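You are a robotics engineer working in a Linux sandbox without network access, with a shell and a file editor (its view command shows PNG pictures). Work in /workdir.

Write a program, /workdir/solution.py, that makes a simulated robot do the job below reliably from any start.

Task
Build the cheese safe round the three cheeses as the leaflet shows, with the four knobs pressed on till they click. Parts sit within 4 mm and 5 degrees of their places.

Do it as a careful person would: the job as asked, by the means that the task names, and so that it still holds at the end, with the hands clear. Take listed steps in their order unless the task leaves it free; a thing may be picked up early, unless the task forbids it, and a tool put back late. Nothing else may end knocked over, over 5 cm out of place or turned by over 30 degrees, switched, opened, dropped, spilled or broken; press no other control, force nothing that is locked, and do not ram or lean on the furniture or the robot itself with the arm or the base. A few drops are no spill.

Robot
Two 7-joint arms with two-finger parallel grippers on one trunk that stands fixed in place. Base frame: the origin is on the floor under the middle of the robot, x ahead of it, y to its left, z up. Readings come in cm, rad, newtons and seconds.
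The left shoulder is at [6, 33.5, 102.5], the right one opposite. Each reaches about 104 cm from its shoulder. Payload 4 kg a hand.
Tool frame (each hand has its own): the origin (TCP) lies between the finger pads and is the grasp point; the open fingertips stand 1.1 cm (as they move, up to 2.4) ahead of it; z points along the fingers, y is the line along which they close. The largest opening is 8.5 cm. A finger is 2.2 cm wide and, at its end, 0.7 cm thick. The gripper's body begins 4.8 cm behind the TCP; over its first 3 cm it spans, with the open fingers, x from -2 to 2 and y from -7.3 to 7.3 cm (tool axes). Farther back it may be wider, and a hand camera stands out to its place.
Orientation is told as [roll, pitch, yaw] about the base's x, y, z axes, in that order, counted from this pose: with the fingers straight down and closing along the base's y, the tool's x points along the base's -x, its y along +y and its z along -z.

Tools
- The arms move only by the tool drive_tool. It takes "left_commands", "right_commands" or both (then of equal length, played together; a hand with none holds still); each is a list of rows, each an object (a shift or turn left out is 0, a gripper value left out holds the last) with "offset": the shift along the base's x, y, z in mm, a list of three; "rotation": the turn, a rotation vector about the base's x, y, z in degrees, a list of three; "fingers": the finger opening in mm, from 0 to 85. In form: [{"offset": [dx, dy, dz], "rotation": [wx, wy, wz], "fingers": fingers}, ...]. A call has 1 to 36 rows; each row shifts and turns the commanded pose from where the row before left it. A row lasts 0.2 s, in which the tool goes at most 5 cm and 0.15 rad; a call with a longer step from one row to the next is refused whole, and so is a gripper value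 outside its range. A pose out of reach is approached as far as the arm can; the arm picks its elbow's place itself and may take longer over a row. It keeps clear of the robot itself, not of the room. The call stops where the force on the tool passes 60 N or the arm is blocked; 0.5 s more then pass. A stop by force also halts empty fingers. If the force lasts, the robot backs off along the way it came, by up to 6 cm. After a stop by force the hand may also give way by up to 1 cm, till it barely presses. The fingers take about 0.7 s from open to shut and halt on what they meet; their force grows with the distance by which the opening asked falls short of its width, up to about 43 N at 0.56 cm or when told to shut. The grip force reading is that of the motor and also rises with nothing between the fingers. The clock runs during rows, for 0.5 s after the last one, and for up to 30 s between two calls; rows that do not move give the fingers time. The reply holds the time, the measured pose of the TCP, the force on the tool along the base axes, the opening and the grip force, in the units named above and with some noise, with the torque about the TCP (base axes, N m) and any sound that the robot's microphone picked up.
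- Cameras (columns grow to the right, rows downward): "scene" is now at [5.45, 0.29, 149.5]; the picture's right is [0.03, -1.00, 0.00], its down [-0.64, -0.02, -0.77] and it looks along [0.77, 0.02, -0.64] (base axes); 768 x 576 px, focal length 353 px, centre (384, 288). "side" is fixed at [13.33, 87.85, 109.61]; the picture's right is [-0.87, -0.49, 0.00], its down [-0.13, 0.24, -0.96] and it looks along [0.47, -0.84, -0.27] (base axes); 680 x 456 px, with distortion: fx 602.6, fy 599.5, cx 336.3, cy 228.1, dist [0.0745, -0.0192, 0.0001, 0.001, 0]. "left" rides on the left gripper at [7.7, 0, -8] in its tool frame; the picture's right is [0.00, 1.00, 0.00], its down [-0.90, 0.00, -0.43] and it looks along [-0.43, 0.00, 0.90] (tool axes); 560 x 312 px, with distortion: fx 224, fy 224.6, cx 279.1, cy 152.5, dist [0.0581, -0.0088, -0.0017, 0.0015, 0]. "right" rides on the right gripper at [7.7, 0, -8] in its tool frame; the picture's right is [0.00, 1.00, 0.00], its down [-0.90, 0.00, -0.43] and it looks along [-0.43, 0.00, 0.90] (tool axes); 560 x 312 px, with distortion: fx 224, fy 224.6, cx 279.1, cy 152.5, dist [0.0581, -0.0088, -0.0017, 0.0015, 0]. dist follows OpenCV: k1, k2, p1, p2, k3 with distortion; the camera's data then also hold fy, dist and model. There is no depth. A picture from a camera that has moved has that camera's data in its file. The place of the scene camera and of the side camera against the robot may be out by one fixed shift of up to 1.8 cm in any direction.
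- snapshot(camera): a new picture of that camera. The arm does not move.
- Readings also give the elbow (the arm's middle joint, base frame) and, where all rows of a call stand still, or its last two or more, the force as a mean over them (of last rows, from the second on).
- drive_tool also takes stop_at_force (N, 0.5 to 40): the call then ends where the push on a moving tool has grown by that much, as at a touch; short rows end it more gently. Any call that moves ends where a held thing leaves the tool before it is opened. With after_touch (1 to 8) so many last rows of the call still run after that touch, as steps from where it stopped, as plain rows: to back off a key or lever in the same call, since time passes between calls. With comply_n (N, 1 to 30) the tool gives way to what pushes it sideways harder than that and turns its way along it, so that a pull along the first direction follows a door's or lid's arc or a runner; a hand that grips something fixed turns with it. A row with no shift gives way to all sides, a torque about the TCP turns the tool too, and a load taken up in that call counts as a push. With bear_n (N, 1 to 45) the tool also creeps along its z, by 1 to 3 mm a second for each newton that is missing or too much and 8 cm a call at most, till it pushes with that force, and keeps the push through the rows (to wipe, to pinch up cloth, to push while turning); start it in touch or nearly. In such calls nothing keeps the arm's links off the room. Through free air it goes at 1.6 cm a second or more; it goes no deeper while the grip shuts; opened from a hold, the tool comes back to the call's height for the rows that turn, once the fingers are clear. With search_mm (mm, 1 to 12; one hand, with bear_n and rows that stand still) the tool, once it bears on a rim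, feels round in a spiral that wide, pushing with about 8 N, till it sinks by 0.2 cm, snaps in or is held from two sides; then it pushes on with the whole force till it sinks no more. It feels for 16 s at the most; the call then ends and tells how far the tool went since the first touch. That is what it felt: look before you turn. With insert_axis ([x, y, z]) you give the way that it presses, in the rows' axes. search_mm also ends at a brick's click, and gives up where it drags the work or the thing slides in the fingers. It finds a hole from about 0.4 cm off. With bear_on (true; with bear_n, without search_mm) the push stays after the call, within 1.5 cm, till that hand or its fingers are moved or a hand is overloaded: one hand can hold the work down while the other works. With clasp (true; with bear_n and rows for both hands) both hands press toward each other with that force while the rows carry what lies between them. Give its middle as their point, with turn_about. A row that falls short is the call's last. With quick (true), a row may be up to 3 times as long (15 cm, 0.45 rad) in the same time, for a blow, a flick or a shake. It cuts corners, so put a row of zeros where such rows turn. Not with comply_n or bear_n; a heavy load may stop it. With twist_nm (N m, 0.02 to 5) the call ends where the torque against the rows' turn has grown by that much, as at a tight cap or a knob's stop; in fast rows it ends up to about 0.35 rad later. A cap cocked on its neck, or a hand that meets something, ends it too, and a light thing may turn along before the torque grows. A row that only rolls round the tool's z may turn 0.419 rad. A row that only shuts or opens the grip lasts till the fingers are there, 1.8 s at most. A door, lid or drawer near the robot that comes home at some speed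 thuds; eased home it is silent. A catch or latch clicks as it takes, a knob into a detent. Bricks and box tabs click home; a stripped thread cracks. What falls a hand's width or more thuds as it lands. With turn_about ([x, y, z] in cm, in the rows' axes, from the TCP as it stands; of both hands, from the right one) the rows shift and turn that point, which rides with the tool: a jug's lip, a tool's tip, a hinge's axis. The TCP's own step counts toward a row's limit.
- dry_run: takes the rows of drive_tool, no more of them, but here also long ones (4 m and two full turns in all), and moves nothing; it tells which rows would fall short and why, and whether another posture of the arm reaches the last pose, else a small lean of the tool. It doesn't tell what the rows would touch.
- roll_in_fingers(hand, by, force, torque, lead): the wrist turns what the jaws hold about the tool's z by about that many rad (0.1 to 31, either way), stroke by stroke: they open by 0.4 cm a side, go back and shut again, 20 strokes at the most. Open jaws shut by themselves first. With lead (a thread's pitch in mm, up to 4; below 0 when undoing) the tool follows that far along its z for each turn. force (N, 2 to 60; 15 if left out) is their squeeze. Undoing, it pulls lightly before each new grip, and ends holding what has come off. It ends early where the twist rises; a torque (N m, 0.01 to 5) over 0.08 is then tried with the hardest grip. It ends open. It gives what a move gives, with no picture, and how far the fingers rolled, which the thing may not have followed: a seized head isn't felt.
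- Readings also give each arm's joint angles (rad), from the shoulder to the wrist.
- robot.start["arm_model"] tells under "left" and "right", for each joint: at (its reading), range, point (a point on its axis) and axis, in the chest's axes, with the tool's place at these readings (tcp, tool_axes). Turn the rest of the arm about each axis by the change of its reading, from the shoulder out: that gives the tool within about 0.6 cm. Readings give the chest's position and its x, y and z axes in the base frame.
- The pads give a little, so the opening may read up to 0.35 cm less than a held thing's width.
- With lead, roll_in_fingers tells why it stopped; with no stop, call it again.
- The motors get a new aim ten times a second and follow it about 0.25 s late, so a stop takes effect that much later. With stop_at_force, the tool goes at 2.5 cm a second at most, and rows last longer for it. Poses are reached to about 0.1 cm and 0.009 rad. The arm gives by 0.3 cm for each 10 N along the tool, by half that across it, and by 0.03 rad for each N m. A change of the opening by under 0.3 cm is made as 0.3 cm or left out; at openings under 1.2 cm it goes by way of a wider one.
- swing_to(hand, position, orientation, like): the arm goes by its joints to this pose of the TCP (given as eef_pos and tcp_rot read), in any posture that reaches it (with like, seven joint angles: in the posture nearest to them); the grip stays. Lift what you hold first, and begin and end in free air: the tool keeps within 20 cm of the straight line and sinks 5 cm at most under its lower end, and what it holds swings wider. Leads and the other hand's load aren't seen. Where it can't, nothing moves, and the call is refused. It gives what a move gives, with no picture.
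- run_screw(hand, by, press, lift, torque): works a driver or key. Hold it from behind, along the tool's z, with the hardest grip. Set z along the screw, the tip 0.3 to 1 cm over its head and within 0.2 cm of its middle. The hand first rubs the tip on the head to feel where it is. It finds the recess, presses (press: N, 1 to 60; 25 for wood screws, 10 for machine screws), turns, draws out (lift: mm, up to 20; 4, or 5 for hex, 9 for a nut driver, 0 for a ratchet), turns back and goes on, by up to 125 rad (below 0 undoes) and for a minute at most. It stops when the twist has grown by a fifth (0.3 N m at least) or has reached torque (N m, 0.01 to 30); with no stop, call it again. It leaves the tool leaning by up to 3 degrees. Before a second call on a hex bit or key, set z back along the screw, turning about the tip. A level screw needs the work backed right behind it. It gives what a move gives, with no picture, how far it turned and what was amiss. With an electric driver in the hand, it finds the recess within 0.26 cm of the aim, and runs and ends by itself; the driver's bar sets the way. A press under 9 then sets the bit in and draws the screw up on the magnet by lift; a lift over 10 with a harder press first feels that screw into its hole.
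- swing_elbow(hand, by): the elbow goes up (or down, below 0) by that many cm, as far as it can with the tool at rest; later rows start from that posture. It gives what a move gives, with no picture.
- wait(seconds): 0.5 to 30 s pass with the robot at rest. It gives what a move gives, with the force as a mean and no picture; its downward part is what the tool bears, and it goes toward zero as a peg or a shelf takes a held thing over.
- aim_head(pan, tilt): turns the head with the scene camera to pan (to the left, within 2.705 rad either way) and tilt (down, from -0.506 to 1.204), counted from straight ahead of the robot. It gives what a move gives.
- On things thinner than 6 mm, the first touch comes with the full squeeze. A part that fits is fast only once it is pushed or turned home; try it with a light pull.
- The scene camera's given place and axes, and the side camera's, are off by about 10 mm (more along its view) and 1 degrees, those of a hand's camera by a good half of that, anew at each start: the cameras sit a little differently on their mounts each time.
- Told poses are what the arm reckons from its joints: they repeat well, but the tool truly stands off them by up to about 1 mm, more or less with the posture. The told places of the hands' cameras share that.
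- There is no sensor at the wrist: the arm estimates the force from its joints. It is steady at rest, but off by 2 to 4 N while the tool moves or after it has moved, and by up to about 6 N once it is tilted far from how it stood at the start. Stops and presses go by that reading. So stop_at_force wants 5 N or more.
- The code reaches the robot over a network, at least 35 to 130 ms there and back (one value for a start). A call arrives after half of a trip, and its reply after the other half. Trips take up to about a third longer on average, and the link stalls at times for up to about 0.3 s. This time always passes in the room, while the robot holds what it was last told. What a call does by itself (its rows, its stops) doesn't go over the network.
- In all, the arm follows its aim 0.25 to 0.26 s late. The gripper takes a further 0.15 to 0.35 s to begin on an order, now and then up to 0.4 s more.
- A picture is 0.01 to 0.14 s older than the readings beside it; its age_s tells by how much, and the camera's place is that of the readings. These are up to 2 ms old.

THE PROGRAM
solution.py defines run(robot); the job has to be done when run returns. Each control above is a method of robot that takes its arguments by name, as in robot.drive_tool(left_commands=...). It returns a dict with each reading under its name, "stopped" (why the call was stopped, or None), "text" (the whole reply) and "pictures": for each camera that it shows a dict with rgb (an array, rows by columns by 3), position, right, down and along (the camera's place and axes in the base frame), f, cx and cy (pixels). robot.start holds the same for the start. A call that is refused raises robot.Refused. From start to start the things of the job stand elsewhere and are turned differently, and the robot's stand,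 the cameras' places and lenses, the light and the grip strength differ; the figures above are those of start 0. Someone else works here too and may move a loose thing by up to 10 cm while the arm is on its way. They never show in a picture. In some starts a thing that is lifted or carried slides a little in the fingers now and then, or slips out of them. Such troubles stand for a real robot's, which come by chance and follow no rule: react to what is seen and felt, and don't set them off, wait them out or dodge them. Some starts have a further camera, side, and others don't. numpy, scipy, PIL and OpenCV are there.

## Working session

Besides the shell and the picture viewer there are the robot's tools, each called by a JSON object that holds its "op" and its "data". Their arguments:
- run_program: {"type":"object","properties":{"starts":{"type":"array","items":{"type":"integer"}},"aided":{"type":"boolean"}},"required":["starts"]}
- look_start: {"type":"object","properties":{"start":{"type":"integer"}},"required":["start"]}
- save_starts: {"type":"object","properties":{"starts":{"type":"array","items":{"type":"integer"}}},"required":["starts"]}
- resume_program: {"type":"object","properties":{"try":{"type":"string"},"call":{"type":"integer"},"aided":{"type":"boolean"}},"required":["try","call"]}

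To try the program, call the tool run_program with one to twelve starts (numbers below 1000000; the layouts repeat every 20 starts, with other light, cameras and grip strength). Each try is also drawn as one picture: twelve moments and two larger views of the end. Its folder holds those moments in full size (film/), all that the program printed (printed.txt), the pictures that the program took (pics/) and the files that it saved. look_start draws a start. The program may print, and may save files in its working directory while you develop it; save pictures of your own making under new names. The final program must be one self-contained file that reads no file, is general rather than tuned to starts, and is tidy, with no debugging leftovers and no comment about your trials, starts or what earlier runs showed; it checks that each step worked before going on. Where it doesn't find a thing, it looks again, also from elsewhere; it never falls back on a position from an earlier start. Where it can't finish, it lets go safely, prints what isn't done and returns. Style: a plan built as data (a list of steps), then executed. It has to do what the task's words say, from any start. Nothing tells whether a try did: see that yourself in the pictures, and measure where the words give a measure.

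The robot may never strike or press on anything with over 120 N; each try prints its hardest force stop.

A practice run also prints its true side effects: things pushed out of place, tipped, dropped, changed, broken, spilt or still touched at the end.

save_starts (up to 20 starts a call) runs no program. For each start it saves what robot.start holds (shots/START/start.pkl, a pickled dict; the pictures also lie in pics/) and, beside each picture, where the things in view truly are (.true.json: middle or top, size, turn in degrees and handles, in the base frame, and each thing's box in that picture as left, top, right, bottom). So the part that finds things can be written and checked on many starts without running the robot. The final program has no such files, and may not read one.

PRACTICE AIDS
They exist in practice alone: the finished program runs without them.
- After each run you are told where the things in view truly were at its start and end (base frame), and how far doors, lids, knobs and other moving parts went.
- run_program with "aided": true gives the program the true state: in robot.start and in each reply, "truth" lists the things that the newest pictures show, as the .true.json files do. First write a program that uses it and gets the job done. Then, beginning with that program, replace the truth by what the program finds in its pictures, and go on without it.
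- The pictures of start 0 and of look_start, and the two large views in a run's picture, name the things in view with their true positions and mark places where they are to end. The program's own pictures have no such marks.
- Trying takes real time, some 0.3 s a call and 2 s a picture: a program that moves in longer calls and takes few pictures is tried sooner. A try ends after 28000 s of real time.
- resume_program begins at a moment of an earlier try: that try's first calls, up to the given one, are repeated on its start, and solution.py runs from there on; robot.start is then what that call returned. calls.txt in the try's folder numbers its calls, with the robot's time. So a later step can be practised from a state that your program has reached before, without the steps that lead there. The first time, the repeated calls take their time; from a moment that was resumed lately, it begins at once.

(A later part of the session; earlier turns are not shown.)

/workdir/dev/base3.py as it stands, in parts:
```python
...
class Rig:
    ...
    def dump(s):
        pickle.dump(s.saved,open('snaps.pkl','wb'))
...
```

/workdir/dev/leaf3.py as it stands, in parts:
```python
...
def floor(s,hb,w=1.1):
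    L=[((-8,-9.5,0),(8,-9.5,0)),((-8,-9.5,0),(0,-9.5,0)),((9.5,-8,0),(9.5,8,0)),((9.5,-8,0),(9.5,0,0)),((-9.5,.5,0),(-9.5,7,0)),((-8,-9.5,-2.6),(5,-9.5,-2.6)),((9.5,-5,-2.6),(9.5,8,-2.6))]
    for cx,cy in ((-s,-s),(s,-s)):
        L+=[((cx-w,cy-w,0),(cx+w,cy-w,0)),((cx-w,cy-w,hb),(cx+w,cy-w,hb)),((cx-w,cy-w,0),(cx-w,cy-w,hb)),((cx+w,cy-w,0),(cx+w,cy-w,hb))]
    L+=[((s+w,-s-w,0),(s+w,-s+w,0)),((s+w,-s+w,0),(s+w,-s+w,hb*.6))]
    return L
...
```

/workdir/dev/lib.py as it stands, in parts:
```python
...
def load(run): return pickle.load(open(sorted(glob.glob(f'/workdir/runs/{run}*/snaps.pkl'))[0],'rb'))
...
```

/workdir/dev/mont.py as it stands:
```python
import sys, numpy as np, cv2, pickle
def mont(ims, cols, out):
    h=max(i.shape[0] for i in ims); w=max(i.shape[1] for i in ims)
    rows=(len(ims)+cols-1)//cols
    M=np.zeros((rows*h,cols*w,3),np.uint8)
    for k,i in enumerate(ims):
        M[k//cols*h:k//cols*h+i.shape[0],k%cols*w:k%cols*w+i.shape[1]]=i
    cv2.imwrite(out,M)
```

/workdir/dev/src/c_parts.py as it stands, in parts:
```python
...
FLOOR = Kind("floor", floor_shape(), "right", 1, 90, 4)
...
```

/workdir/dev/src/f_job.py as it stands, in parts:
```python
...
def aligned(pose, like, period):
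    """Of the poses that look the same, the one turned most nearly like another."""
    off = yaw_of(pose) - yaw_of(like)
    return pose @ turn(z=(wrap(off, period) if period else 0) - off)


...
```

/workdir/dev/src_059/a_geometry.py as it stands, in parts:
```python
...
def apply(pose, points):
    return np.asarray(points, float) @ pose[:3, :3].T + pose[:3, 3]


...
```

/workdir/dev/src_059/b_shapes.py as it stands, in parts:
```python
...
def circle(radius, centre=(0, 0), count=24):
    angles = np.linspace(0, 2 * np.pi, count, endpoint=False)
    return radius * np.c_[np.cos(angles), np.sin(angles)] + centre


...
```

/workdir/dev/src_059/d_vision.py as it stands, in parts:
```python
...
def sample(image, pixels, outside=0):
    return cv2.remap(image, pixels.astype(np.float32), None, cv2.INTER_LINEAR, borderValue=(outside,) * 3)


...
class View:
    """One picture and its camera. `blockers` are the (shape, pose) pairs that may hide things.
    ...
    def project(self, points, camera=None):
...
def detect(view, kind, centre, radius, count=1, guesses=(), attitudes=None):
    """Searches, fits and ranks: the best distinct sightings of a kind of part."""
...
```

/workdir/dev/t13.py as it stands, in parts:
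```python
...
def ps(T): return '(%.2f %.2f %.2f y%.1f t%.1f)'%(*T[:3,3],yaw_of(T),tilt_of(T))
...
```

```bash
cd /workdir && cat dev/hooks.py; cat dev/x_drop.py; cat dev/t13.py; cat dev/lib.py; cat dev/ov.py; head -40 runs/060_start600/log.txt; head -30 runs/059_start600/log.txt
```

```text
# ======== development hooks (not part of the final program)
import pickle, time, traceback, functools, inspect as _insp
_LOG=open('log.txt','w'); _SN=[]; _ST={'n':0,'step':'','truth':None,'job':None,'t0':time.time()}
np.set_printoptions(precision=2,suppress=True,linewidth=200)
def log(*a): print(*a,file=_LOG,flush=True)
def tilt_of(pose): return np.degrees(np.arccos(np.clip(abs(pose[2, 2]), 0, 1)))
def ps(T): return '(%.2f %.2f %.2f y%.1f t%.1f)'%(*T[:3,3],yaw_of(T),tilt_of(T))
def six(T): return '[%.2f %.2f %.2f | %.1f %.1f %.1f]'%(*T[:3,3],*rotation_vector(T))
_call=Link.call
def _c(self,tool,**a):
    r=_call(self,tool,**a); _ST['n']+=1
    if 'truth' in r: _ST['truth']=r['truth']
    for h,sg in(('left',1),('right',-1)):
        if sg*r[h+'_elbow'][1]>max(59,_ST.get('el'+h,0)+1): log('    ELBOW #%d'%_ST['n'],tool,r[h+'_elbow'],r[h+'_eef_pos'],np.degrees(r[h+'_tcp_rot']).round(),np.round(r[h+'_joint angles'],1))
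        _ST['el'+h]=max(_ST.get('el'+h,0),sg*r[h+'_elbow'][1])
    extra={k:v for k,v in r.items() if k not in self.robot.start and 'allow a turn' not in k and 'mean force' not in k and k!='truth'}
    h=a.get('hand') or ('left' if 'left_commands' in a else 'right')
    rows=a.get(h+'_commands',[])
    if r['stopped'] or extra or tool in('swing_elbow','swing_to') or (tool=='drive_tool' and 'press' in _ST['step'] and r[h+'_force'][2]>6) or 'stop_at_force' in a or 'bear_n' in a or 0:
        log('    #%d'%_ST['n'],'t%.0f'%r['clock'],h[0],{k:v for k,v in a.items() if 'commands' not in k} or rows[0].get('fingers',''),r[h+'_eef_pos'],'F',r[h+'_force'],'w',r[h+'_width'],r[h+'_grip_force'],str(r['stopped'] or '')[:150],str(extra or '')[:260])
    return r
Link.call=_c
_picture=Link.picture
def _p(self,camera):
    n=len(self.casts[camera]); p=_picture(self,camera); r={}; _ST['n']+=1
    if n==6 or n==0: log('  cast',camera,np.median(self.casts[camera],0))
    q=dict(p,rgb=p['rgb'].round().astype(np.uint8)); job=_ST['job']
    q.update(cam=camera,name=_ST['step'],truth=r.get('truth'),last={k:v for k,v in self.readings.items() if k not in('pictures','truth','text')},
             mount=job.arms[camera].mount if camera in job.arms else None,floor=job.floor,rack=job.rack,call=_ST['n'],
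             loose=[(x.kind.name,x.pose) for x in job.loose],built=[(x.kind.name,x.pose) for x in job.built.values()])
    _SN.append(q); _ST['pic']=len(_SN)-1
    if r.get('truth'): _ST['truth']=r['truth']
    return p
Link.picture=_p
_fit=fit
def fit(*a,**k):
    s=_fit(*a,**k); _ST.setdefault('fits',[]).append(s); return s
def _wrap(cls,name,after):
    f=getattr(cls,name)
    @functools.wraps(f)
    def g(self,*a,**k):
        _ST['fits']=[]; r=f(self,*a,**k); after(self,r,*a,**k); return r
    setattr(cls,name,g)
def _sup(): return ' '.join('%.2f'%s.support for s in sorted(_ST['fits'],key=lambda s:-s.support)[:5])
def _tr(name): return [(t['centre'],t['yaw'],t['tilt']) for t in (_ST['truth'] or []) if name in t['name']]
def _caller(): return [f.function for f in _insp.stack(0) if f.function in('recognise','approach','inspect','straddle','lower','survey')][:1]
_wrap(Job,'recognise',lambda s,r,view,kind,*a,**k: log('  p%d'%_ST['pic'],'recognise',kind.name,['%.0f,%.0f:%.2f'%(*x.pose[:2,3],x.support) for x in r]))
_wrap(Job,'take_stock',lambda s,r,side,*a: log('  stock',[x.kind.name+ps(x.kind.handle(x.pose))[:-6] for x in s.loose if x.kind.hand==side]))
def _part(s,r,view,part):
    c=_caller()
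    if c==['approach']: log('  p%d'%_ST['pic'],'near',part.kind.name,*([six(inverse(part.kind.handle(part.pose))@part.kind.handle(r[0].pose)),'%.2f'%r[0].support,ps(r[0].pose)] if r else ['NONE',_sup()]))
    if c==['inspect']: log('  p%d'%_ST['pic'],'inspect',*([six(inverse(part.kind.handle(part.pose))@part.kind.handle(r[0].pose)),'%.2f'%r[0].support] if r else ['NONE',_sup()]))
_wrap(Job,'see_part',_part)
_bf=best_fit
def best_fit(views,shape,poses,*a):
    r=_bf(views,shape,poses,*a)
    if len(views)>1: log('  p%d'%_ST['pic'],'twoview' if _caller()!=['survey'] else 'hypo',six(inverse(a[1])@r.pose@inverse(poses[0])@a[1] if a[1:] else inverse(poses[0])@r.pose),'%.2f'%r.support,ps(r.pose),*(['last %.2f'%_fit(views[-1:],shape,r.pose,np.array(a[0])/3).support] if a[1:] else []))
    return r
_wrap(Job,'see_safe',lambda s,r,*a,**k: log('  p%d'%_ST['pic'],'safe',bool(r),ps(s.floor),_sup(),_tr('floor')))
def _held(s,r,views):
    _SN[-1]['held']=(s.kind.name,s.in_hand,r); _SN[-1]['grasp']=(s.as_taken,_caller())
    pads=shift(z=pad_reach(s.kind.width)-s.kind.bite)
    log('  p%d'%_ST['pic'],'held',six(inverse(pads)@r@inverse(s.in_hand)@pads),'%.2f'%_ST['fits'][0].support,'%.2f'%max(x.support for x in _ST['fits']),*(['2VIEWS'] if len(views)>1 else []),*(['entered'] if _caller()==['lower'] else []))
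_wrap(Grasp,'seen_in',_held)
def _side(s,r,view,tool):
    _SN[-1]['side']=(s.kind.name,s.in_hand,r,tool,s.as_taken); b=best(_ST['fits']); pads=tool@s.pads
    log('  p%d'%_ST['pic'],'side',six(inverse(pads)@b.pose@inverse(tool@s.in_hand)@pads),_sup(),'->',six(inverse(s.pads)@r@inverse(s.as_taken)@s.pads))
_wrap(Grasp,'seen_from_side',_side)
_wrap(Job,'in_grooves',lambda s,r,g: log('  p%d'%_ST['pic'],'grooves',r,six(inverse(s.floor@g.seat)@s.arms['right'].pose@g.in_hand)))
_wrap(Job,'see_attitude',lambda s,r,k: log('  p%d'%_ST['pic'],'SURVEY',[({UPTURNED_KNOB:'upturned',LYING_KNOB:'lying',KNOB:'upright'}.get(p.kind),ps(p.pose)) for p in [r] if p],_tr('knob')))
_wrap(Job,'see_stray',lambda s,r,v,k,rough: log('  p%d'%_ST['pic'],'STRAY','lying' if k.fallen else 'standing',ps(rough),'->',r and ps(r.pose),_sup()))
_tw=toward_wax
def toward_wax(view,pose):
    r=_tw(view,pose); eye=apply(inverse(pose),view.eye); sd=np.sign(eye[0]); end=np.array([(2.3*sd,y,z) for y in(-.6,.6) for z in(1.1,1.5)]); si=eye-end.mean(0)
    t=sample(view.tones,view.project(apply(pose,end))[None])[0].mean(0)
    log('  p%d'%_ST['pic'],'WAX px %.1f tone %.2f'%(2.6*view.focal[0]*sd*si[0]/(si@si),t[0]-t[1]),None if r is None else ps(r),_tr('gouda')); return r
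_wrap(Job,'put_down',lambda s,r,g,place,**k: log('  PUTDOWN',ps(place)))
_wrap(Job,'see_rack',lambda s,r,v: log('  p%d'%_ST['pic'],'rack',ps(s.rack),_sup()))
_wrap(Job,'pull_floor',lambda s,r,way: log('  pulled',way,ps(s.floor)))
_wrap(Job,'choose',lambda s,r,*a: log('  choose',ps(r.part.pose),r.arm.side[0],'pick h%.0f lean %.0f pitch %.0f -> h%.0f cost %.1f '%(heading_of(r.tool),tilt_of(r.grip),r.pitch,heading_of(s.floor@r.seat@r.grip),r.cost)+r.purpose))
def _slip(s,r,g):
    arm=g.arm
    log('  SLIP',g.name,'tool',ps(arm.pose),'picked',ps(g.part.pose)); s.link.picture(arm.side); log('  TRUTH',_tr(g.part.kind.name))
_wrap(Job,'note_slip',_slip)
_wrap(Job,'hints',lambda s,r,*a: log('  p%d'%_ST['pic'],'hints',['%s %.0f,%.0f:%.2f'%(k.name,*x.pose[:2,3],x.support) for k,x in r[:14]]))
_sq=Arm.squeeze
def _q(self,o):
    f=_sq(self,o); log('    squeeze #%d %.3f -> w %.2f F %.1f'%(_ST['n'],o,self.reading('width'),f),self.reading('eef_pos')); return f
Arm.squeeze=_q
_set=Arm.settle
def _s(self,goal,point,*a):
    n=_ST['n']; _set(self,goal,point,*a); _ST['n']-n>4 and log('    settle',_ST['n']-n,(apply(self.pose,point)-apply(goal,point)),'J',np.round(self.reading('joint angles'),1))
Arm.settle=_s
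_cal=calibrate
def calibrate(*a):
    r=_cal(*a); log('  calibrate',six(r[0]),ps(r[1]),'%.3f'%r[2]); return r
_init=Job.__init__
_STATES=[]
def _i(self,robot):
    st=_ST.get('resume')
    if st: robot.start['arm_model']=st['model']
    _init(self,robot); _ST['job']=self
    if st:
        K={k.name:k for k in PARTS}; _ST['n']=st['n']; self.floor=st['floor']
        self.loose=[Part(K[n],T) for n,T in st['loose']]; self.built={n:Part(SEATS[n][0],T) for n,T in st['built'].items()}
        self.loose=[p for p in self.loose if p.kind.name not in _ST.get('forget',())]
        for h in self.arms: self.arms[h].mount=st['mount'][h]
        self.link.casts=st.get('casts',self.link.casts)
        self.vacant=dict(st.get('vacant') or _ST.get('vacant',{})); self.knob_fell=st.get('fell',False); self.rack=st.get('rack',_ST.get('rack'))
        for p in self.loose: p.unsure=p.kind is GOUDA or p.kind is KNOB and (self.knob_fell or _ST.get('unsure',False))
        PLAN[:]=PLAN[[s.what for s in PLAN].index(st['what']):]
Job.__init__=_i
def _step(st):
    def act(job,*a):
        _STATES.append(dict(casts=copy.deepcopy(job.link.casts),what=st.what,n=_ST['n'],vacant=dict(job.vacant),rack=job.rack,fell=job.knob_fell,floor=job.floor,loose=[(x.kind.name,x.pose) for x in job.loose],built={n:x.pose for n,x in job.built.items()},mount={h:a.mount for h,a in job.arms.items()},model=job.link.robot.start['arm_model']))
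        _ST['step']=st.what; log('== %s  (call %d, %.0f s real)'%(st.what,_ST['n'],time.time()-_ST['t0']))
        try: return getattr(Job,st.action.__name__)(job,*a)
        except Trouble as e: log('  TROUBLE',repr(e)); raise
    return Step(st.what,act,st.arguments)
PLAN=[_step(s) for s in PLAN]
_run=run
def run(robot):
    try: _run(robot)
    except Exception as e: log(traceback.format_exc()); print('EXC',repr(e),_ST['step'])
    finally: pickle.dump(_SN,open('snaps.pkl','wb')); pickle.dump(_STATES,open('states.pkl','wb')); log('elbows',_ST.get('elleft'),_ST.get('elright'),'calls',_ST['n'],'real %.0f'%(time.time()-_ST['t0']))
# practice harness: one post is let go on its way, and the try ends after the posts
PLAN[:]=PLAN[:[s.what for s in PLAN].index('stand the front right post')+1]
_carry=Job.carry; _D={}
def _cy(self,grasp,goal):
    if not _D:
        rng=np.random.default_rng(int(abs(self.floor[0,3]*1000))); _D.update(name=list(SEATS)[rng.integers(4)],part=rng.choice([0,.5,.75,1,1]))
    if grasp.name==_D['name']:
        _D['name']=None; arm=grasp.arm; h=self.carry_height(inverse(grasp.in_hand))+2.2; f=_D['part']; a=arm.pose
        T=a.copy() if f<1 else goal.copy(); T[:3,3]=a[:3,3]*(1-f)+goal[:3,3]*f
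        arm.travel(arm.within_reach(at_level(T,h)),h); log('  INJECT',f,ps(arm.pose)); arm.fingers(3.2); self.link.call('wait',seconds=1.5)
        raise Trouble('injected drop')
    return _carry(self,grasp,goal)
Job.carry=_cy
import sys,time; sys.path.insert(0,'/workdir/dev')
from lib import *
class J(Job):
    def __init__(s,p):
        s.floor=p['floor']; s.loose=[Part(KINDS[n],T) for n,T in p['loose']]; s.built={k:Part(KINDS[n],T) for k,(n,T) in enumerate(p['built'])}
def mk(p):
    T=toolpose(p); return J(p),View(p,None if p['mount'] is None or np.allclose(p['mount'],np.eye(4)) else p['mount'],[(finger_shape(p['last'][p['cam']+'_width']),T)]),T
def ps(T): return '(%.2f %.2f %.2f y%.1f t%.1f)'%(*T[:3,3],yaw_of(T),tilt_of(T))
if __name__=='__main__':
  S=load('024_start3'); ims=[]
  for k in (36,37,38):
    p=S[k]; j,v,T=mk(p); bl=[(SHAPES[p['held'][0]],T@p['held'][2])] if 'held' in p else []
    print(k,ps(j.floor),TT(p['truth'],'floor')[0]['centre'],TT(p['truth'],'floor')[0]['yaw'])
    for r in (0,1):
        j.floor=p['floor']; t=time.time(); j.see_safe(v,r,bl); print(r,ps(j.floor),time.time()-t)
        if k>36: ims.append(overlay(v,[(FLOOR.shape,j.floor)]+[(q.kind.shape,j.floor@q.pose) for q in j.frame()],sc=1.7,label='%d r%d'%(k,r)))
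  mont(ims,2,'/workdir/view/a.png')
import glob, pickle, sys, os
for f in sorted(glob.glob('/workdir/dev/src/*.py')): exec(compile(open(f).read(),f,'exec'))
sys.path.insert(0,'/workdir/dev')
from mont import mont
np.set_printoptions(precision=3,suppress=True,linewidth=200)
def tilt_of(pose): return np.degrees(np.arccos(np.clip(abs(pose[2, 2]), 0, 1)))
def load(run): return pickle.load(open(sorted(glob.glob(f'/workdir/runs/{run}*/snaps.pkl'))[0],'rb'))
def TT(truth,name): return [t for t in truth if name in t['name']]
def toolpose(p):
    h=p['cam']; T=shift(*p['last'][h+'_eef_pos']); T[:3,:3]=Rotation.from_euler('xyz',p['last'][h+'_tcp_rot']).as_matrix()@np.diag([-1.,1,-1]); return T
def tpose(t,dyaw=90): return shift(*t['centre'][:2],t['foot_top_z'][0])@turn(z=t['yaw']+dyaw)
def overlay(v,items,sc=2,crop=None,pad=25,flip=True,label=None):
    im=v.image[:,:,::-1].clip(0,255).astype(np.uint8); px=[v.edges(s,T)[1] for s,T in items]; o=np.zeros(2)
    if crop:
        a=np.concatenate(px) if sum(map(len,px)) else v.size[None]/2; c=(a.min(0)+a.max(0))/2 if crop is True or len(crop)==2 else np.array(crop[2:]); wh=(a.max(0)-a.min(0)+2*pad) if crop is True else np.array(crop[:2])
        wh=np.minimum(wh,v.size).astype(int); o=np.clip(c-wh/2,0,v.size-wh).astype(int); im=im[o[1]:o[1]+wh[1],o[0]:o[0]+wh[0]]
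    im=cv2.resize(im,None,fx=sc,fy=sc,interpolation=cv2.INTER_CUBIC)
    for k,a in enumerate(px):
        for q in a: cv2.circle(im,tuple((((q-o+.5)*sc-.5)*16).astype(int).tolist()),20,[(0,255,0),(255,255,0),(255,0,255),(0,0,255)][k%4],-1,cv2.LINE_AA,4)
    if flip and v.size[1]==312: im=im[::-1,::-1].copy()
    if label is not None: cv2.putText(im,str(label),(5,18),0,.55,(0,255,255),1)
    return im
NAMES={'floor':'floor','post':'post','panel':'panel','door':'door','knob':'knob','roof':'roof','camembert':'camembert','wedge':'wedge','gouda':'gouda'}
def truthposes(T):
    out=[]
    for k in NAMES:
        for t in TT(T,k):
            P=tpose(t,0 if k in('post','wedge','gouda','camembert') else 90)
            if k=='door' and t['tilt']==3: P=P@shift(-.35)@turn(y=3)
            out.append((k,P))
    return out
SHAPES={k.name:k.shape for k in PARTS+(FLOOR,)}
KINDS={k.name:k for k in PARTS+(FLOOR,)}
SHAPES.update(panelface=PANEL.face,doorface=DOOR.face)
"""ov.py scale cols RUN:idx[:kind][:truth] ... overlays of the program's belief (taken from the NEXT picture's record) or of the truth"""
import sys; sys.path.insert(0,'/workdir/dev')
from lib import *
ims=[]; C={}
for a in sys.argv[3:]:
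    f=a.split(':'); S=C.setdefault(f[0],load(f[0])); k=int(f[1]); p=S[k]; q=S[min(k+1,len(S)-1)]
    v=View(p,p['mount'])
    items=[(n,T) for n,T in q['loose']]+[(n,q['floor']@T) for n,T in q['built']]+([('floor',q['floor'])] if q['floor'] is not None else [])
    if 'truth' in f: items=truthposes(p['truth'])
    if 'held' in p and 'truth' not in f: items.append((p['held'][0],toolpose(p)@p['held'][2]))
    if 'side' in p and 'truth' not in f: items.append((p['side'][0]+'face',p['side'][3]@p['side'][2]))
    if len(f)>2 and f[2]: items=[x for x in items if x[0] in f[2].split(',')]
    ims.append(overlay(v,[(SHAPES[n],T) for n,T in items],sc=float(sys.argv[1]),label=a[4:]))
mont(ims,int(sys.argv[2]),'/workdir/view/a.png')
== move the arms aside  (call 0, 0 s real)
    #2 t8 l {'hand': 'left', 'position': [np.float64(37.92), np.float64(42.04), np.float64(107.99)], 'like': [0, 0.3, 0, 1.5, 0, 1.35, 0], 'orientation': [np.float64(2.220446049250313e-16), np.float64(0.0), np.float64(3.141592653589793)]} [37.87, 42.04, 108.02] F [1.2, 0.6, 1.4] w 8.52 0.0  
    #4 t16 r {'hand': 'right', 'position': [np.float64(37.94), np.float64(-42.02), np.float64(107.99)], 'like': [0, 0.3, 0, 1.5, 0, 1.35, 0], 'orientation': [np.float64(2.220446049250313e-16), np.float64(0.0), np.float64(3.141592653589793)]} [37.94, -42.03, 107.98] F [1.6, 1.7, -1.5] w 8.52 0.1  
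== find the floor  (call 6, 7 s real)
  cast scene [-0.03 -0.04]
  p0 hints ['floor 68,1:0.93', 'floor 71,35:0.48']
  cast right [ 0.02 -0.01]
  p1 safe True (67.23 3.16 74.00 y-13.3 t0.0) 0.88 0.88 0.88 0.88 0.88 []
== bring the floor within reach  (call 12, 14 s real)
    #21 t41 r {'stop_at_force': 12} [78.31, 0.39, 75.69] F [0.9, 0.3, -1.6] w 8.52 0.0  
    #22 t46 r {'stop_at_force': 25} [67.85, 3.03, 76.28] F [2.7, -2.2, 1.1] w 8.52 0.0  
  p3 safe True (57.36 5.68 74.00 y-12.9 t0.0) 0.92 0.91 0.91 0.91 0.91 []
  pulled 9.5 (57.36 5.68 74.00 y-12.9 t0.0)
    #37 t69 r {'stop_at_force': 12} [68.71, 3.05, 76.07] F [1.6, 1.7, 0.6] w 8.52 0.0  
    #38 t71 r {'stop_at_force': 25} [66.4, 3.66, 76.38] F [3.1, -1.6, -1.1] w 8.52 0.1  
  p5 safe True (56.08 5.99 74.00 y-12.3 t0.0) 0.92 0.92 0.92 0.92 0.92 []
  pulled 1.0 (56.08 5.99 74.00 y-12.3 t0.0)
    #53 t94 r {'stop_at_force': 12} [67.5, 3.52, 76.23] F [1.2, -0.4, -0.6] w 8.52 0.1  
    #54 t97 r {'stop_at_force': 25} [62.21, 4.68, 76.41] F [5.3, -1.9, 1.7] w 8.52 0.5  
  p7 safe True (51.83 6.92 74.00 y-11.5 t0.0) 0.92 0.92 0.92 0.92 0.92 []
  pulled 4.0 (51.83 6.92 74.00 y-11.5 t0.0)
== calibrate the left camera  (call 59, 69 s real)
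  cast left [-0.04 -0.04]
  p8 safe True (51.37 7.71 74.00 y-12.1 t0.0) 0.87 0.87 0.87 0.87 0.87 []
  p9 safe True (52.00 7.20 74.00 y-12.1 t0.0) 0.89 0.89 0.89 0.89 0.89 []
  p10 safe True (52.71 6.75 74.00 y-12.1 t0.0) 0.89 0.89 0.89 0.89 0.89 []
  p11 safe True (52.62 6.78 74.00 y-11.9 t0.0) 0.89 0.89 0.89 0.89 0.89 []
  p12 safe True (51.97 6.66 74.00 y-12.0 t0.0) 0.87 0.87 0.87 0.87 0.87 []
  p13 safe True (52.28 5.66 74.00 y-12.1 t0.0) 0.86 0.86 0.86 0.86 0.86 []
  cast left [-0.05 -0.05]
  p14 safe True (51.48 5.80 74.00 y-12.1 t0.0) 0.86 0.86 0.86 0.86 0.86 []
    #95 t149 l {'hand': 'left', 'by': 1.7774426906897247} [42.0, 9.86, 94.04] F [1.4, -0.4, 1.9] w 8.52 0.1  
  p15 safe True (51.55 5.87 74.00 y-12.0 t0.0) 0.83 0.82 0.82 0.82 0.82 []
  calibrate [0.05 0.32 1.37 | -0.4 -0.0 0.2] (51.62 6.70 73.98 y-12.2 t0.0) 0.033
== calibrate the right camera  (call 97, 108 s real)
  p16 safe True (51.85 6.60 74.00 y-11.5 t0.0) 0.93 0.93 0.93 0.93 0.93 []
  p17 safe True (51.98 6.64 74.00 y-11.5 t0.0) 0.93 0.93 0.93 0.93 0.93 []
  cast right [ 0.01 -0.02]
  p18 safe True (51.89 6.94 74.00 y-11.5 t0.0) 0.96 0.96 0.96 0.96 0.95 []
  p19 safe True (51.59 6.96 74.00 y-11.5 t0.0) 0.96 0.96 0.96 0.96 0.96 []
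== move the arms aside  (call 0, 0 s real)
    #2 t8 l {'hand': 'left', 'position': [np.float64(37.92), np.float64(42.04), np.float64(107.99)], 'like': [0, 0.3, 0, 1.5, 0, 1.35, 0], 'orientation': [np.float64(2.220446049250313e-16), np.float64(0.0), np.float64(3.141592653589793)]} [37.91, 42.02, 107.96] F [1.2, 2.1, 0.8] w 8.52 0.0  
    #4 t16 r {'hand': 'right', 'position': [np.float64(37.94), np.float64(-42.02), np.float64(107.99)], 'like': [0, 0.3, 0, 1.5, 0, 1.35, 0], 'orientation': [np.float64(2.220446049250313e-16), np.float64(0.0), np.float64(3.141592653589793)]} [37.94, -42.04, 108.0] F [1.5, 3.8, -0.9] w 8.52 0.0  
== find the floor  (call 6, 8 s real)
  cast scene [-0.03 -0.04]
  p0 hints ['floor 68,1:0.93', 'floor 71,34:0.47']
  cast right [ 0.01 -0.01]
  p1 safe True (67.27 3.16 74.00 y-13.3 t0.0) 0.88 0.88 0.88 0.88 0.88 []
== bring the floor within reach  (call 12, 16 s real)
    #21 t44 r {'stop_at_force': 12} [78.31, 0.61, 75.82] F [-0.2, -2.3, 0.6] w 8.52 0.0  
    #22 t49 r {'stop_at_force': 25} [67.89, 3.01, 76.35] F [4.5, -0.3, 0.9] w 8.52 0.9  
  p3 safe True (57.37 5.36 74.00 y-12.2 t0.0) 0.91 0.91 0.91 0.91 0.91 []
  pulled 9.5 (57.37 5.36 74.00 y-12.2 t0.0)
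    #37 t71 r {'stop_at_force': 12} [68.74, 2.92, 76.16] F [0.5, 0.4, -0.6] w 8.52 0.0  
    #38 t73 r {'stop_at_force': 25} [65.99, 3.47, 76.4] F [5.8, -0.3, -0.5] w 8.52 0.6  
  p5 safe True (55.62 5.58 74.00 y-11.3 t0.0) 0.89 0.89 0.89 0.89 0.89 []
  pulled 1.5 (55.62 5.58 74.00 y-11.3 t0.0)
== calibrate the left camera  (call 43, 50 s real)
  cast left [-0.04 -0.03]
  p6 safe True (55.13 6.40 74.00 y-11.9 t0.0) 0.85 0.85 0.85 0.85 0.85 []
  p7 safe True (55.77 5.92 74.00 y-11.9 t0.0) 0.87 0.87 0.87 0.87 0.87 []
  p8 safe True (56.47 5.43 74.00 y-11.9 t0.0) 0.85 0.85 0.85 0.84 0.84 []
  p9 safe True (56.40 5.46 74.00 y-11.8 t0.0) 0.86 0.86 0.86 0.86 0.86 []
  p10 safe True (55.76 5.37 74.00 y-11.9 t0.0) 0.83 0.83 0.83 0.83 0.83 []
  p11 safe True (56.04 4.38 74.00 y-11.9 t0.0) 0.83 0.83 0.83 0.83 0.83 []
  cast left [-0.05 -0.05]
  p12 safe True (55.27 4.49 74.00 y-11.9 t0.0) 0.87 0.87 0.87 0.87 0.87 []
    #79 t128 l {'hand': 'left', 'by': 2.5479223856304714} [45.77, 8.49, 94.09] F [1.2, 1.1, 1.4] w 8.52 0.1  
  p13 safe True (55.27 4.54 74.00 y-11.8 t0.0) 0.85 0.85 0.85 0.85 0.85 []
  calibrate [0.07 0.34 1.35 | -0.4 -0.0 0.1] (55.38 5.38 74.00 y-12.0 t0.0) 0.035
```

```bash
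cd /workdir && for r in runs/05[79]_* runs/060_* runs/050_* runs/049_*; do echo -n "$r: "; grep -E "ROOM|PULL|pull" $r/log.txt | tr '\n' ';' | cut -c1-300; echo; done; cat dev/p5.py
```

```text
runs/057_start1003: 
runs/057_start1004:   pulled 8.0 (59.94 -6.20 74.00 y1.2 t0.0);

runs/057_start200:   pulled 9.5 (56.41 5.54 74.00 y-15.2 t0.0);

runs/057_start206: 
runs/057_start208:   pulled 2.5 (53.98 5.08 74.00 y6.3 t0.0);

runs/057_start37: 
runs/057_start406: 
runs/057_start425: 
runs/057_start455:   pulled 9.5 (67.93 7.15 74.00 y-12.0 t0.0);  pulled 19.5 (47.78 11.32 74.00 y-12.0 t0.0);

runs/057_start458:   pulled 8.0 (59.15 -3.00 74.00 y-0.5 t0.0);

runs/057_start464:   pulled 8.5 (77.26 -10.57 74.00 y4.1 t0.0);  pulled 15.0 (61.75 -11.45 74.00 y4.0 t0.0);

runs/057_start473:   pulled 3.0 (54.82 -1.10 74.00 y21.4 t0.0);

runs/059_start1003: 
runs/059_start130: 
runs/059_start157: 
runs/059_start455:   pulled 9.0 (53.09 5.01 74.00 y-12.2 t0.0);

runs/059_start57: 
runs/059_start600:   pulled 9.5 (57.37 5.36 74.00 y-12.2 t0.0);  pulled 1.5 (55.62 5.58 74.00 y-11.3 t0.0);

runs/059_start601:   pulled 1.5 (52.75 1.48 74.00 y25.8 t0.0);

runs/059_start602:   pulled 9.0 (52.94 4.56 74.00 y-0.2 t0.0);

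runs/059_start603: 
runs/059_start604:   pulled 7.0 (60.51 -6.12 74.00 y1.4 t0.0);

runs/059_start605: 
runs/059_start606: 
runs/060_start12: 
runs/060_start130: 
runs/060_start455:   pulled 9.5 (54.24 11.73 74.00 y-15.8 t0.0);  pulled 12.5 (41.94 15.32 74.00 y-16.0 t0.0);

runs/060_start57: 
runs/060_start600:   pulled 9.5 (57.36 5.68 74.00 y-12.9 t0.0);  pulled 1.0 (56.08 5.99 74.00 y-12.3 t0.0);  pulled 4.0 (51.83 6.92 74.00 y-11.5 t0.0);

runs/060_start601:   pulled 1.5 (52.58 1.57 74.00 y25.5 t0.0);

runs/060_start602:   pulled 9.0 (52.98 4.60 74.00 y-0.0 t0.0);

runs/060_start603: 
runs/060_start604:   pulled 7.0 (60.56 -6.11 74.00 y1.7 t0.0);

runs/060_start605: 
runs/060_start606: 
runs/060_start9: 
runs/050_start133:   pulled 2.5 (53.76 -0.64 74.00 y22.6 t0.0);

runs/050_start134: 
runs/050_start135:   pulled 8.0 (52.87 5.03 74.00 y-12.0 t0.0);

runs/050_start138:   pulled 7.0 (58.94 -2.38 74.00 y0.3 t0.0);

runs/050_start139:   pulled 5.5 (58.22 -0.90 74.00 y1.7 t0.0);

runs/050_start140:   pulled 11.5 (55.64 5.64 74.00 y-14.7 t0.0);

runs/050_start142:   pulled 8.0 (52.33 5.08 74.00 y1.6 t0.0);

runs/050_start144:   pulled 8.5 (60.03 -6.46 74.00 y1.6 t0.0);

runs/050_start145: 
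runs/050_start147: 
runs/050_start156:   pulled 7.5 (55.85 0.74 74.00 y-2.1 t0.0);

runs/050_start157: 
runs/049_start120:   pulled 9.5 (57.40 5.43 74.00 y-14.5 t0.0);

runs/049_start121:   pulled 1.0 (52.01 0.81 74.00 y25.2 t0.0);

runs/049_start122:   pulled 8.5 (52.27 5.57 74.00 y1.4 t0.0);

runs/049_start123: 
runs/049_start124:   pulled 7.5 (59.16 -6.00 74.00 y1.1 t0.0);

runs/049_start126: 
runs/049_start127: 
runs/049_start128:   pulled 2.5 (54.05 4.58 74.00 y6.3 t0.0);

runs/049_start129: 
runs/049_start130: 
runs/049_start131: 
runs/049_start132: 
from p2 import *
for run,ks in (('060_start130',(31,32,33,34,35)),('060_start601',(43,44,45,46,47)),('060_start600',(46,47,48,49)),('059_start130',(32,28,43)),('060_start602',(36,37,38))):
  S=load(run)
  for k in ks:
    p=S[k]; t=time.time(); j,v,T=mk(p) if p['cam']!='scene' else (J(p),View(p),None); j.rack=p['rack']
    if run=='059_start130': j.loose=[q for q in j.loose if q.pose[2,3]<74.5 or q.kind is not POST]
    ok=lambda K,s: not overlaps(K.shape,s.pose,j.bodies())
    if p['cam']=='scene':
        f=[(K,s) for K in (POST,LYING_POST) for s in detect(v,K,(60,0,TRAY),60,5) if ok(K,s)]
    else:
        c=v.eye+v.camera[:3,2]*25
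        f=[(K,s) for K in (POST,LYING_POST) for g in (TRAY,76.6) for s in j.recognise(v,K,c,24,g) if ok(K,s)]
    f.sort(key=lambda x:-x[1].support)
    print(run,k,p['cam'][0],' '.join('%s%s%.2f'%('L' if K.fallen else 'S',ps(s.pose),s.support) for K,s in f[:3]),'%.0f s'%(time.time()-t),flush=True)
```

```bash
cd /workdir && cat > dev/r1.py <<'EOF'
from t13 import *
def room(p, draw=False):
    view=View(p); floor=p['floor']
    found = detect(view, FLOOR, floor[:3, 3], 5)
    ways = np.arange(1.5, 25, 0.5)
    strips = np.dstack(np.meshgrid(-9.5 - ways, np.linspace(-10, 10, 11), 0, indexing="ij"))
    px=view.project(apply(aligned(found[0].pose, floor, FLOOR.period), strips))
    tones = sample(view.tones, px)
    warmth, light = tones[..., :2].sum(2), tones[..., 2] - np.median(tones[:4, :, 2])
    other = (warmth < 0.12) | (light < -0.6) | (warmth < np.median(warmth[:4]) - 0.14) & (light < -0.15)
    r=min(ways[other.any(1)], default=ways[-1])
    im=view.image[:,:,::-1].clip(0,255).astype(np.uint8); c=px.reshape(-1,2).mean(0).astype(int)
    sc=3; o=np.clip(c-(110,110),0,(768-220,576-190)); im=cv2.resize(im[o[1]:o[1]+190,o[0]:o[0]+220],None,fx=sc,fy=sc,interpolation=cv2.INTER_CUBIC)
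    for q,b in zip(px.reshape(-1,2),other.ravel()): cv2.circle(im,tuple(((q-o+.5)*sc).astype(int).tolist()),1,(0,0,255) if b else (0,255,0),-1)
    cv2.putText(im,'%.1f'%r,(5,18),0,.6,(0,255,255),1)
    return r,im,found[0],warmth,light
if __name__=='__main__':
  ims=[]
  for run in ('060_start600','060_start455','057_start455'):
    S=load(run)
    for k,p in enumerate(S):
        if p['cam']=='scene' and p['floor'] is not None and k<12 :
            r,im,f,w,l=room(p); ims.append(im); print(run,k,p['name'],r,ps(f.pose),'%.2f'%f.support,ps(p['floor']))
            print('  w',w.min(1)[:24].round(2)); print('  l',l.min(1)[:24].round(2))
  mont(ims,3,'/workdir/view/a.png')
EOF
cd dev && python3 r1.py
```

```text
060_start600 2 bring the floor within reach 12.0 (67.81 1.35 73.82 y-13.9 t0.0) 0.93 (67.23 3.16 74.00 y-13.3 t0.0)
  w [0.52 0.53 0.54 0.53 0.54 0.53 0.53 0.53 0.53 0.53 0.53 0.52 0.53 0.53 0.54 0.54 0.53 0.53 0.51 0.52 0.51 0.52 0.51 0.49]
  l [-0.17 -0.13 -0.06 -0.02  0.02  0.05  0.06  0.06  0.01  0.03  0.03  0.03  0.03  0.04  0.04  0.05  0.08  0.08  0.06  0.01 -0.41 -0.61 -0.64 -0.65]
060_start600 4 bring the floor within reach 9.0 (57.64 3.92 73.80 y-13.5 t0.0) 0.94 (57.36 5.68 74.00 y-12.9 t0.0)
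  w [0.51 0.51 0.5  0.42 0.39 0.4  0.41 0.4  0.39 0.4  0.4  0.4  0.39 0.39 0.39 0.39 0.38 0.38 0.38 0.38 0.38 0.38 0.39 0.39]
  l [-0.52 -0.5  -0.53 -0.56 -0.54 -0.56 -0.53 -0.51 -0.46 -0.45 -0.41 -0.36 -0.4  -0.49 -0.54 -0.46 -0.36 -0.32 -0.31 -0.33 -0.33 -0.33 -0.29 -0.27]
060_start600 6 bring the floor within reach 24.5 (56.35 4.24 73.80 y-12.8 t0.0) 0.89 (56.08 5.99 74.00 y-12.3 t0.0)
  w [0.45 0.41 0.4  0.39 0.4  0.4  0.4  0.39 0.39 0.39 0.38 0.39 0.39 0.39 0.4  0.39 0.39 0.39 0.39 0.39 0.38 0.39 0.4  0.4 ]
  l [-0.29 -0.26 -0.25 -0.28 -0.27 -0.24 -0.22 -0.16 -0.11 -0.08 -0.09 -0.14 -0.22 -0.35 -0.32 -0.17 -0.08 -0.09 -0.07 -0.06 -0.04 -0.03 -0.02 -0.02]
060_start455 2 bring the floor within reach 14.5 (62.17 2.95 73.77 y-12.5 t0.0) 0.63 (62.48 3.06 74.00 y-11.8 t0.0)
  w [0.52 0.52 0.52 0.52 0.51 0.52 0.52 0.51 0.51 0.51 0.5  0.51 0.53 0.54 0.54 0.53 0.51 0.5  0.49 0.49 0.49 0.5  0.49 0.44]
  l [-0.19 -0.1  -0.06 -0.02  0.02  0.04  0.06  0.   -0.01 -0.01 -0.01 -0.01 -0.01  0.01  0.04  0.05  0.06  0.02 -0.02 -0.29 -0.56 -0.51 -0.53 -0.58]
060_start455 4 bring the floor within reach 18.0 (54.30 11.46 73.89 y-16.4 t0.0) 0.62 (54.24 11.73 74.00 y-15.8 t0.0)
  w [0.5  0.49 0.48 0.48 0.49 0.49 0.43 0.42 0.42 0.42 0.42 0.42 0.41 0.39 0.4  0.4  0.4  0.4  0.4  0.39 0.4  0.4  0.42 0.42]
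  l [-0.1  -0.08 -0.32 -0.49 -0.53 -0.5  -0.47 -0.45 -0.44 -0.46 -0.44 -0.45 -0.45 -0.45 -0.45 -0.45 -0.44 -0.45 -0.42 -0.44 -0.43 -0.44 -0.44 -0.46]
057_start455 2 bring the floor within reach 14.5 (62.18 2.96 73.76 y-12.5 t0.0) 0.62 (62.47 3.04 74.00 y-11.8 t0.0)
  w [0.52 0.52 0.53 0.52 0.51 0.52 0.52 0.51 0.51 0.51 0.5  0.51 0.53 0.54 0.54 0.53 0.51 0.5  0.49 0.5  0.49 0.5  0.49 0.44]
  l [-0.19 -0.1  -0.06 -0.02  0.02  0.04  0.06  0.   -0.01 -0.01 -0.01 -0.01 -0.01  0.01  0.04  0.05  0.07  0.02 -0.03 -0.29 -0.56 -0.51 -0.53 -0.58]
057_start455 5 bring the floor within reach 23.5 (67.47 6.82 73.83 y-12.7 t0.0) 0.64 (67.93 7.15 74.00 y-12.0 t0.0)
  w [0.51 0.52 0.51 0.51 0.51 0.5  0.51 0.5  0.51 0.51 0.52 0.51 0.5  0.51 0.52 0.51 0.5  0.51 0.49 0.49 0.48 0.47 0.47 0.5 ]
  l [-0.07 -0.03 -0.04 -0.02 -0.01  0.02  0.01  0.01 -0.02 -0.02 -0.01 -0.02 -0.02 -0.02 -0.    0.01  0.01  0.   -0.03 -0.03 -0.04 -0.02 -0.04 -0.01]
```

View /workdir/view/a.png

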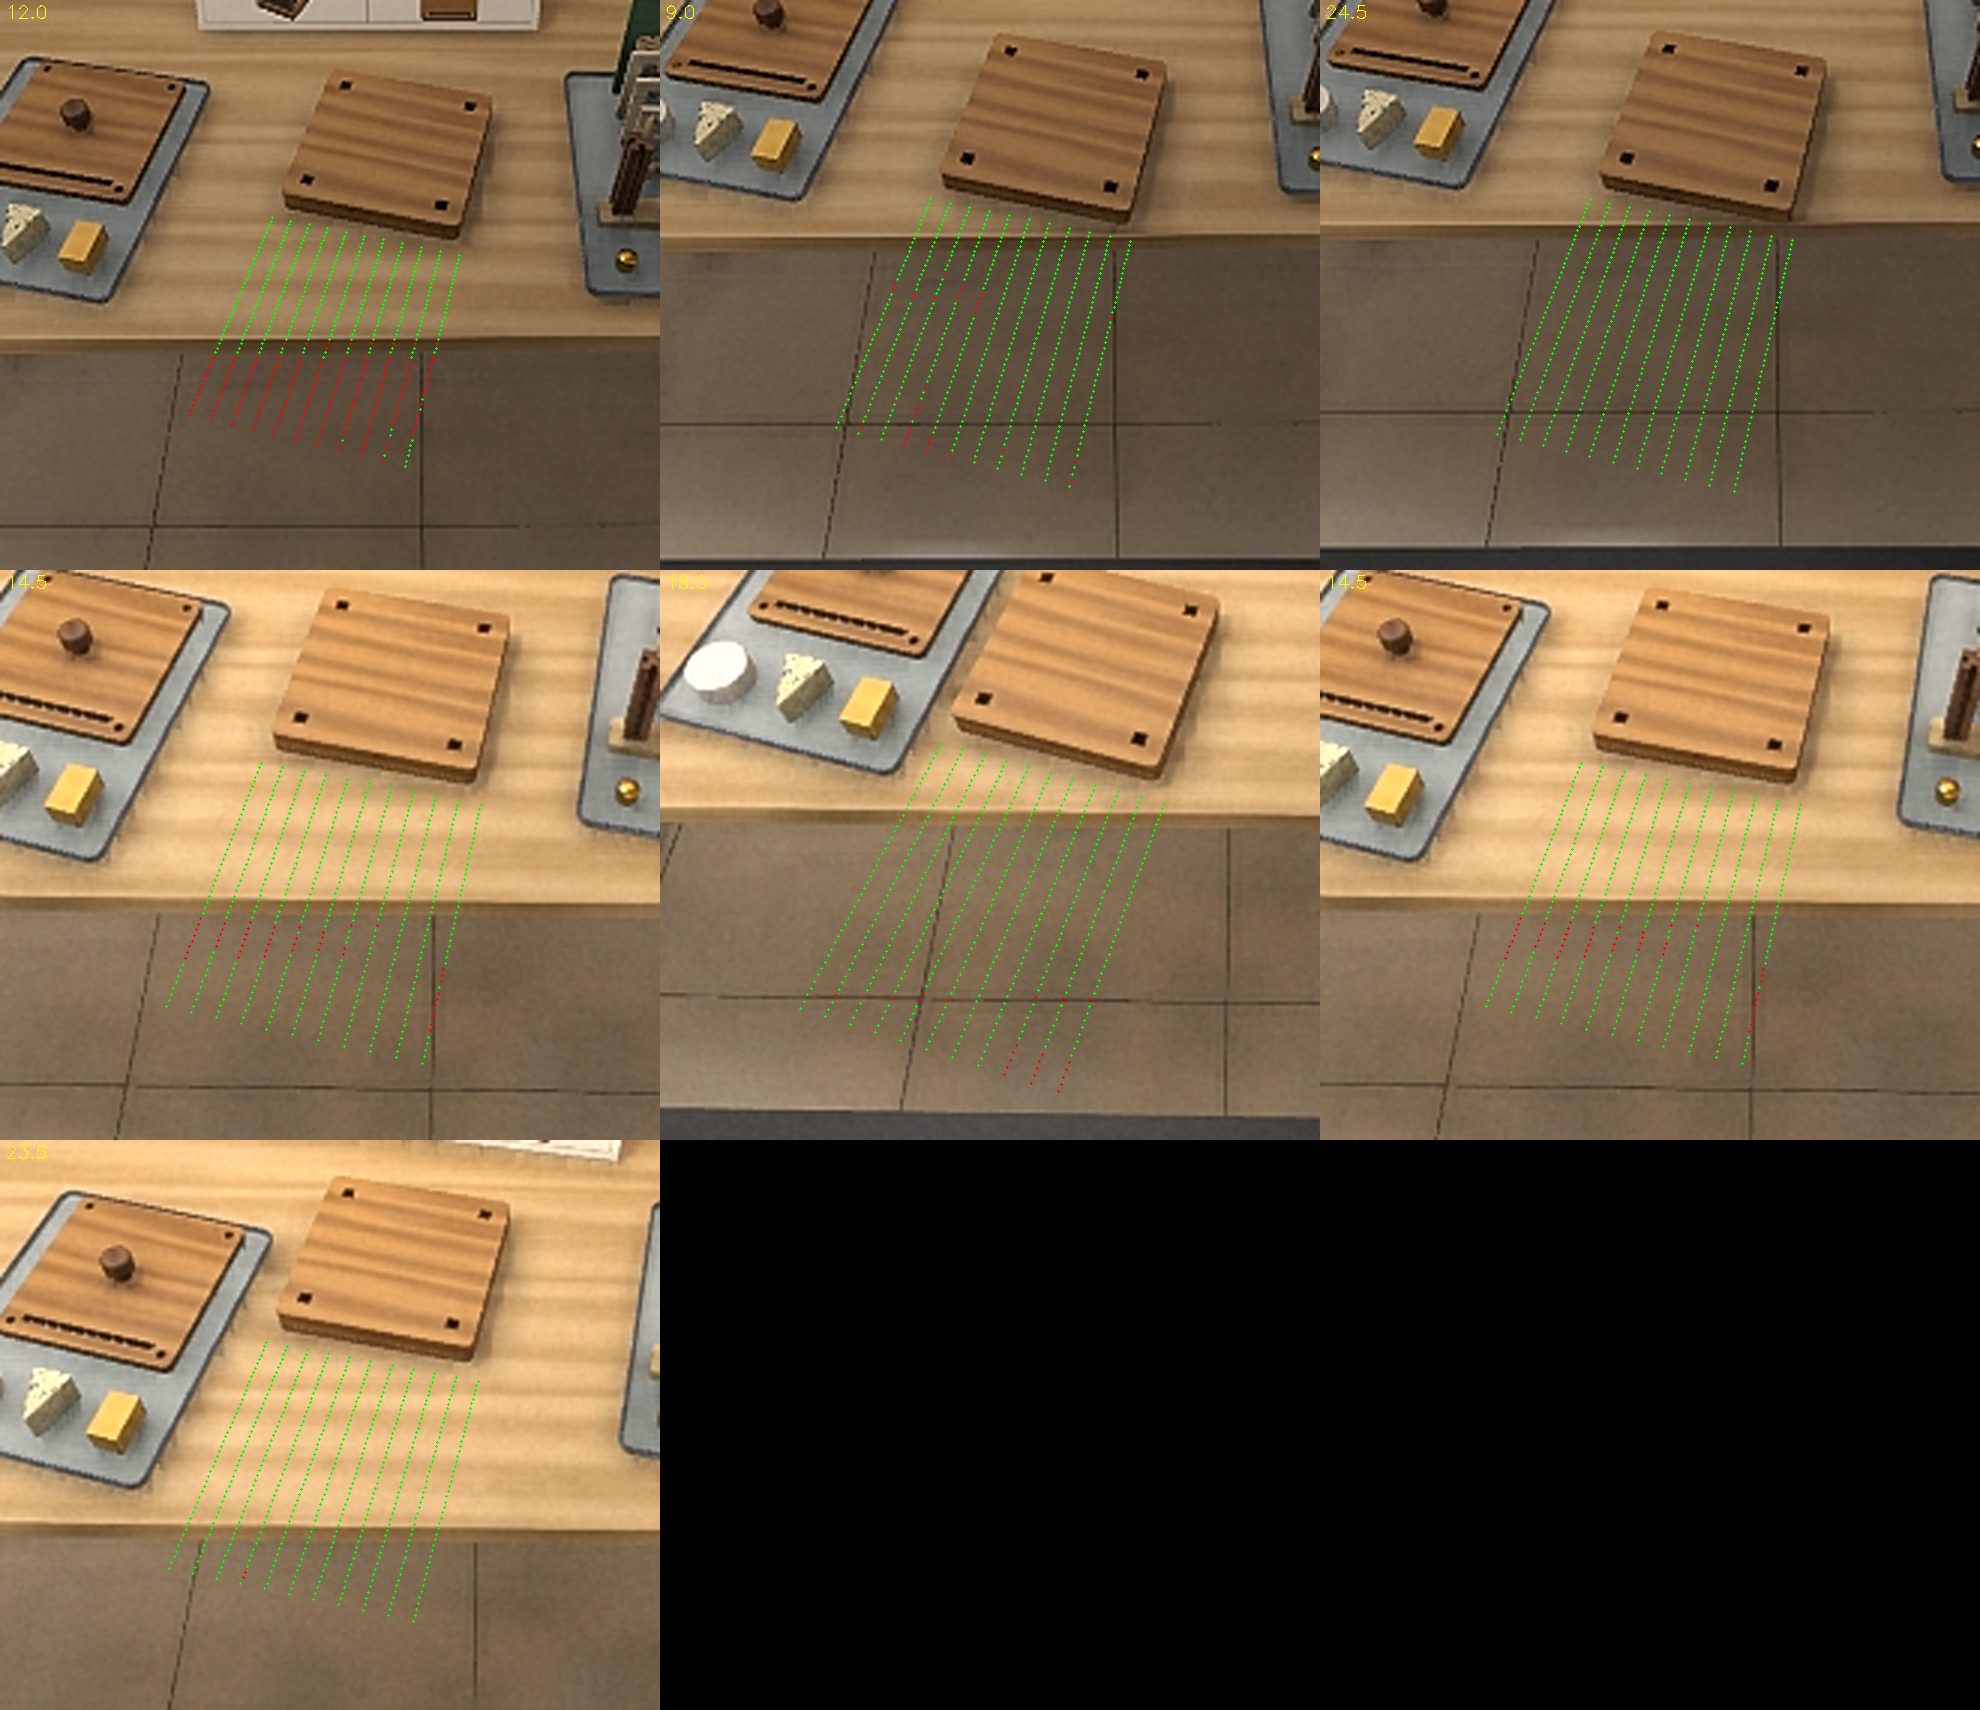

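```bash
cd /workdir
cat > dev/r2.py <<'EOF'
from t13 import *
out={}
for d in sorted(glob.glob('/workdir/runs/0[456]*_start*/snaps.pkl')):
    name=d.split('/')[-2]
    if name<'042': continue
    try: S=pickle.load(open(d,'rb'))
    except Exception: continue
    ps_=[p for p in S if p['cam']=='scene']
    fl=[p['floor'] for p in S if p['floor'] is not None]
    if not ps_ or 'floor' not in ps_[0]['name']: continue
    out[name]=[dict(p,floor=p['floor'] if p['floor'] is not None else fl[0]) for p in ps_ if 'floor' in p['name']]
pickle.dump(out,open('/workdir/dev/scenes.pkl','wb'))
print(len(out),sum(map(len,out.values())))
lay={}
for n in out: lay[int(n.split('start')[1])%20]=n
ims=[]
for l in sorted(lay):
    p=out[lay[l]][0]; im=p['rgb'][110:430,130:640,::-1].copy(); cv2.putText(im,lay[l],(5,18),0,.55,(0,255,255),1); ims.append(cv2.resize(im,None,fx=.75,fy=.75))
mont(ims,5,'/workdir/view/a.png')
EOF
cd dev && python3 r2.py
```

```text
92 150
```

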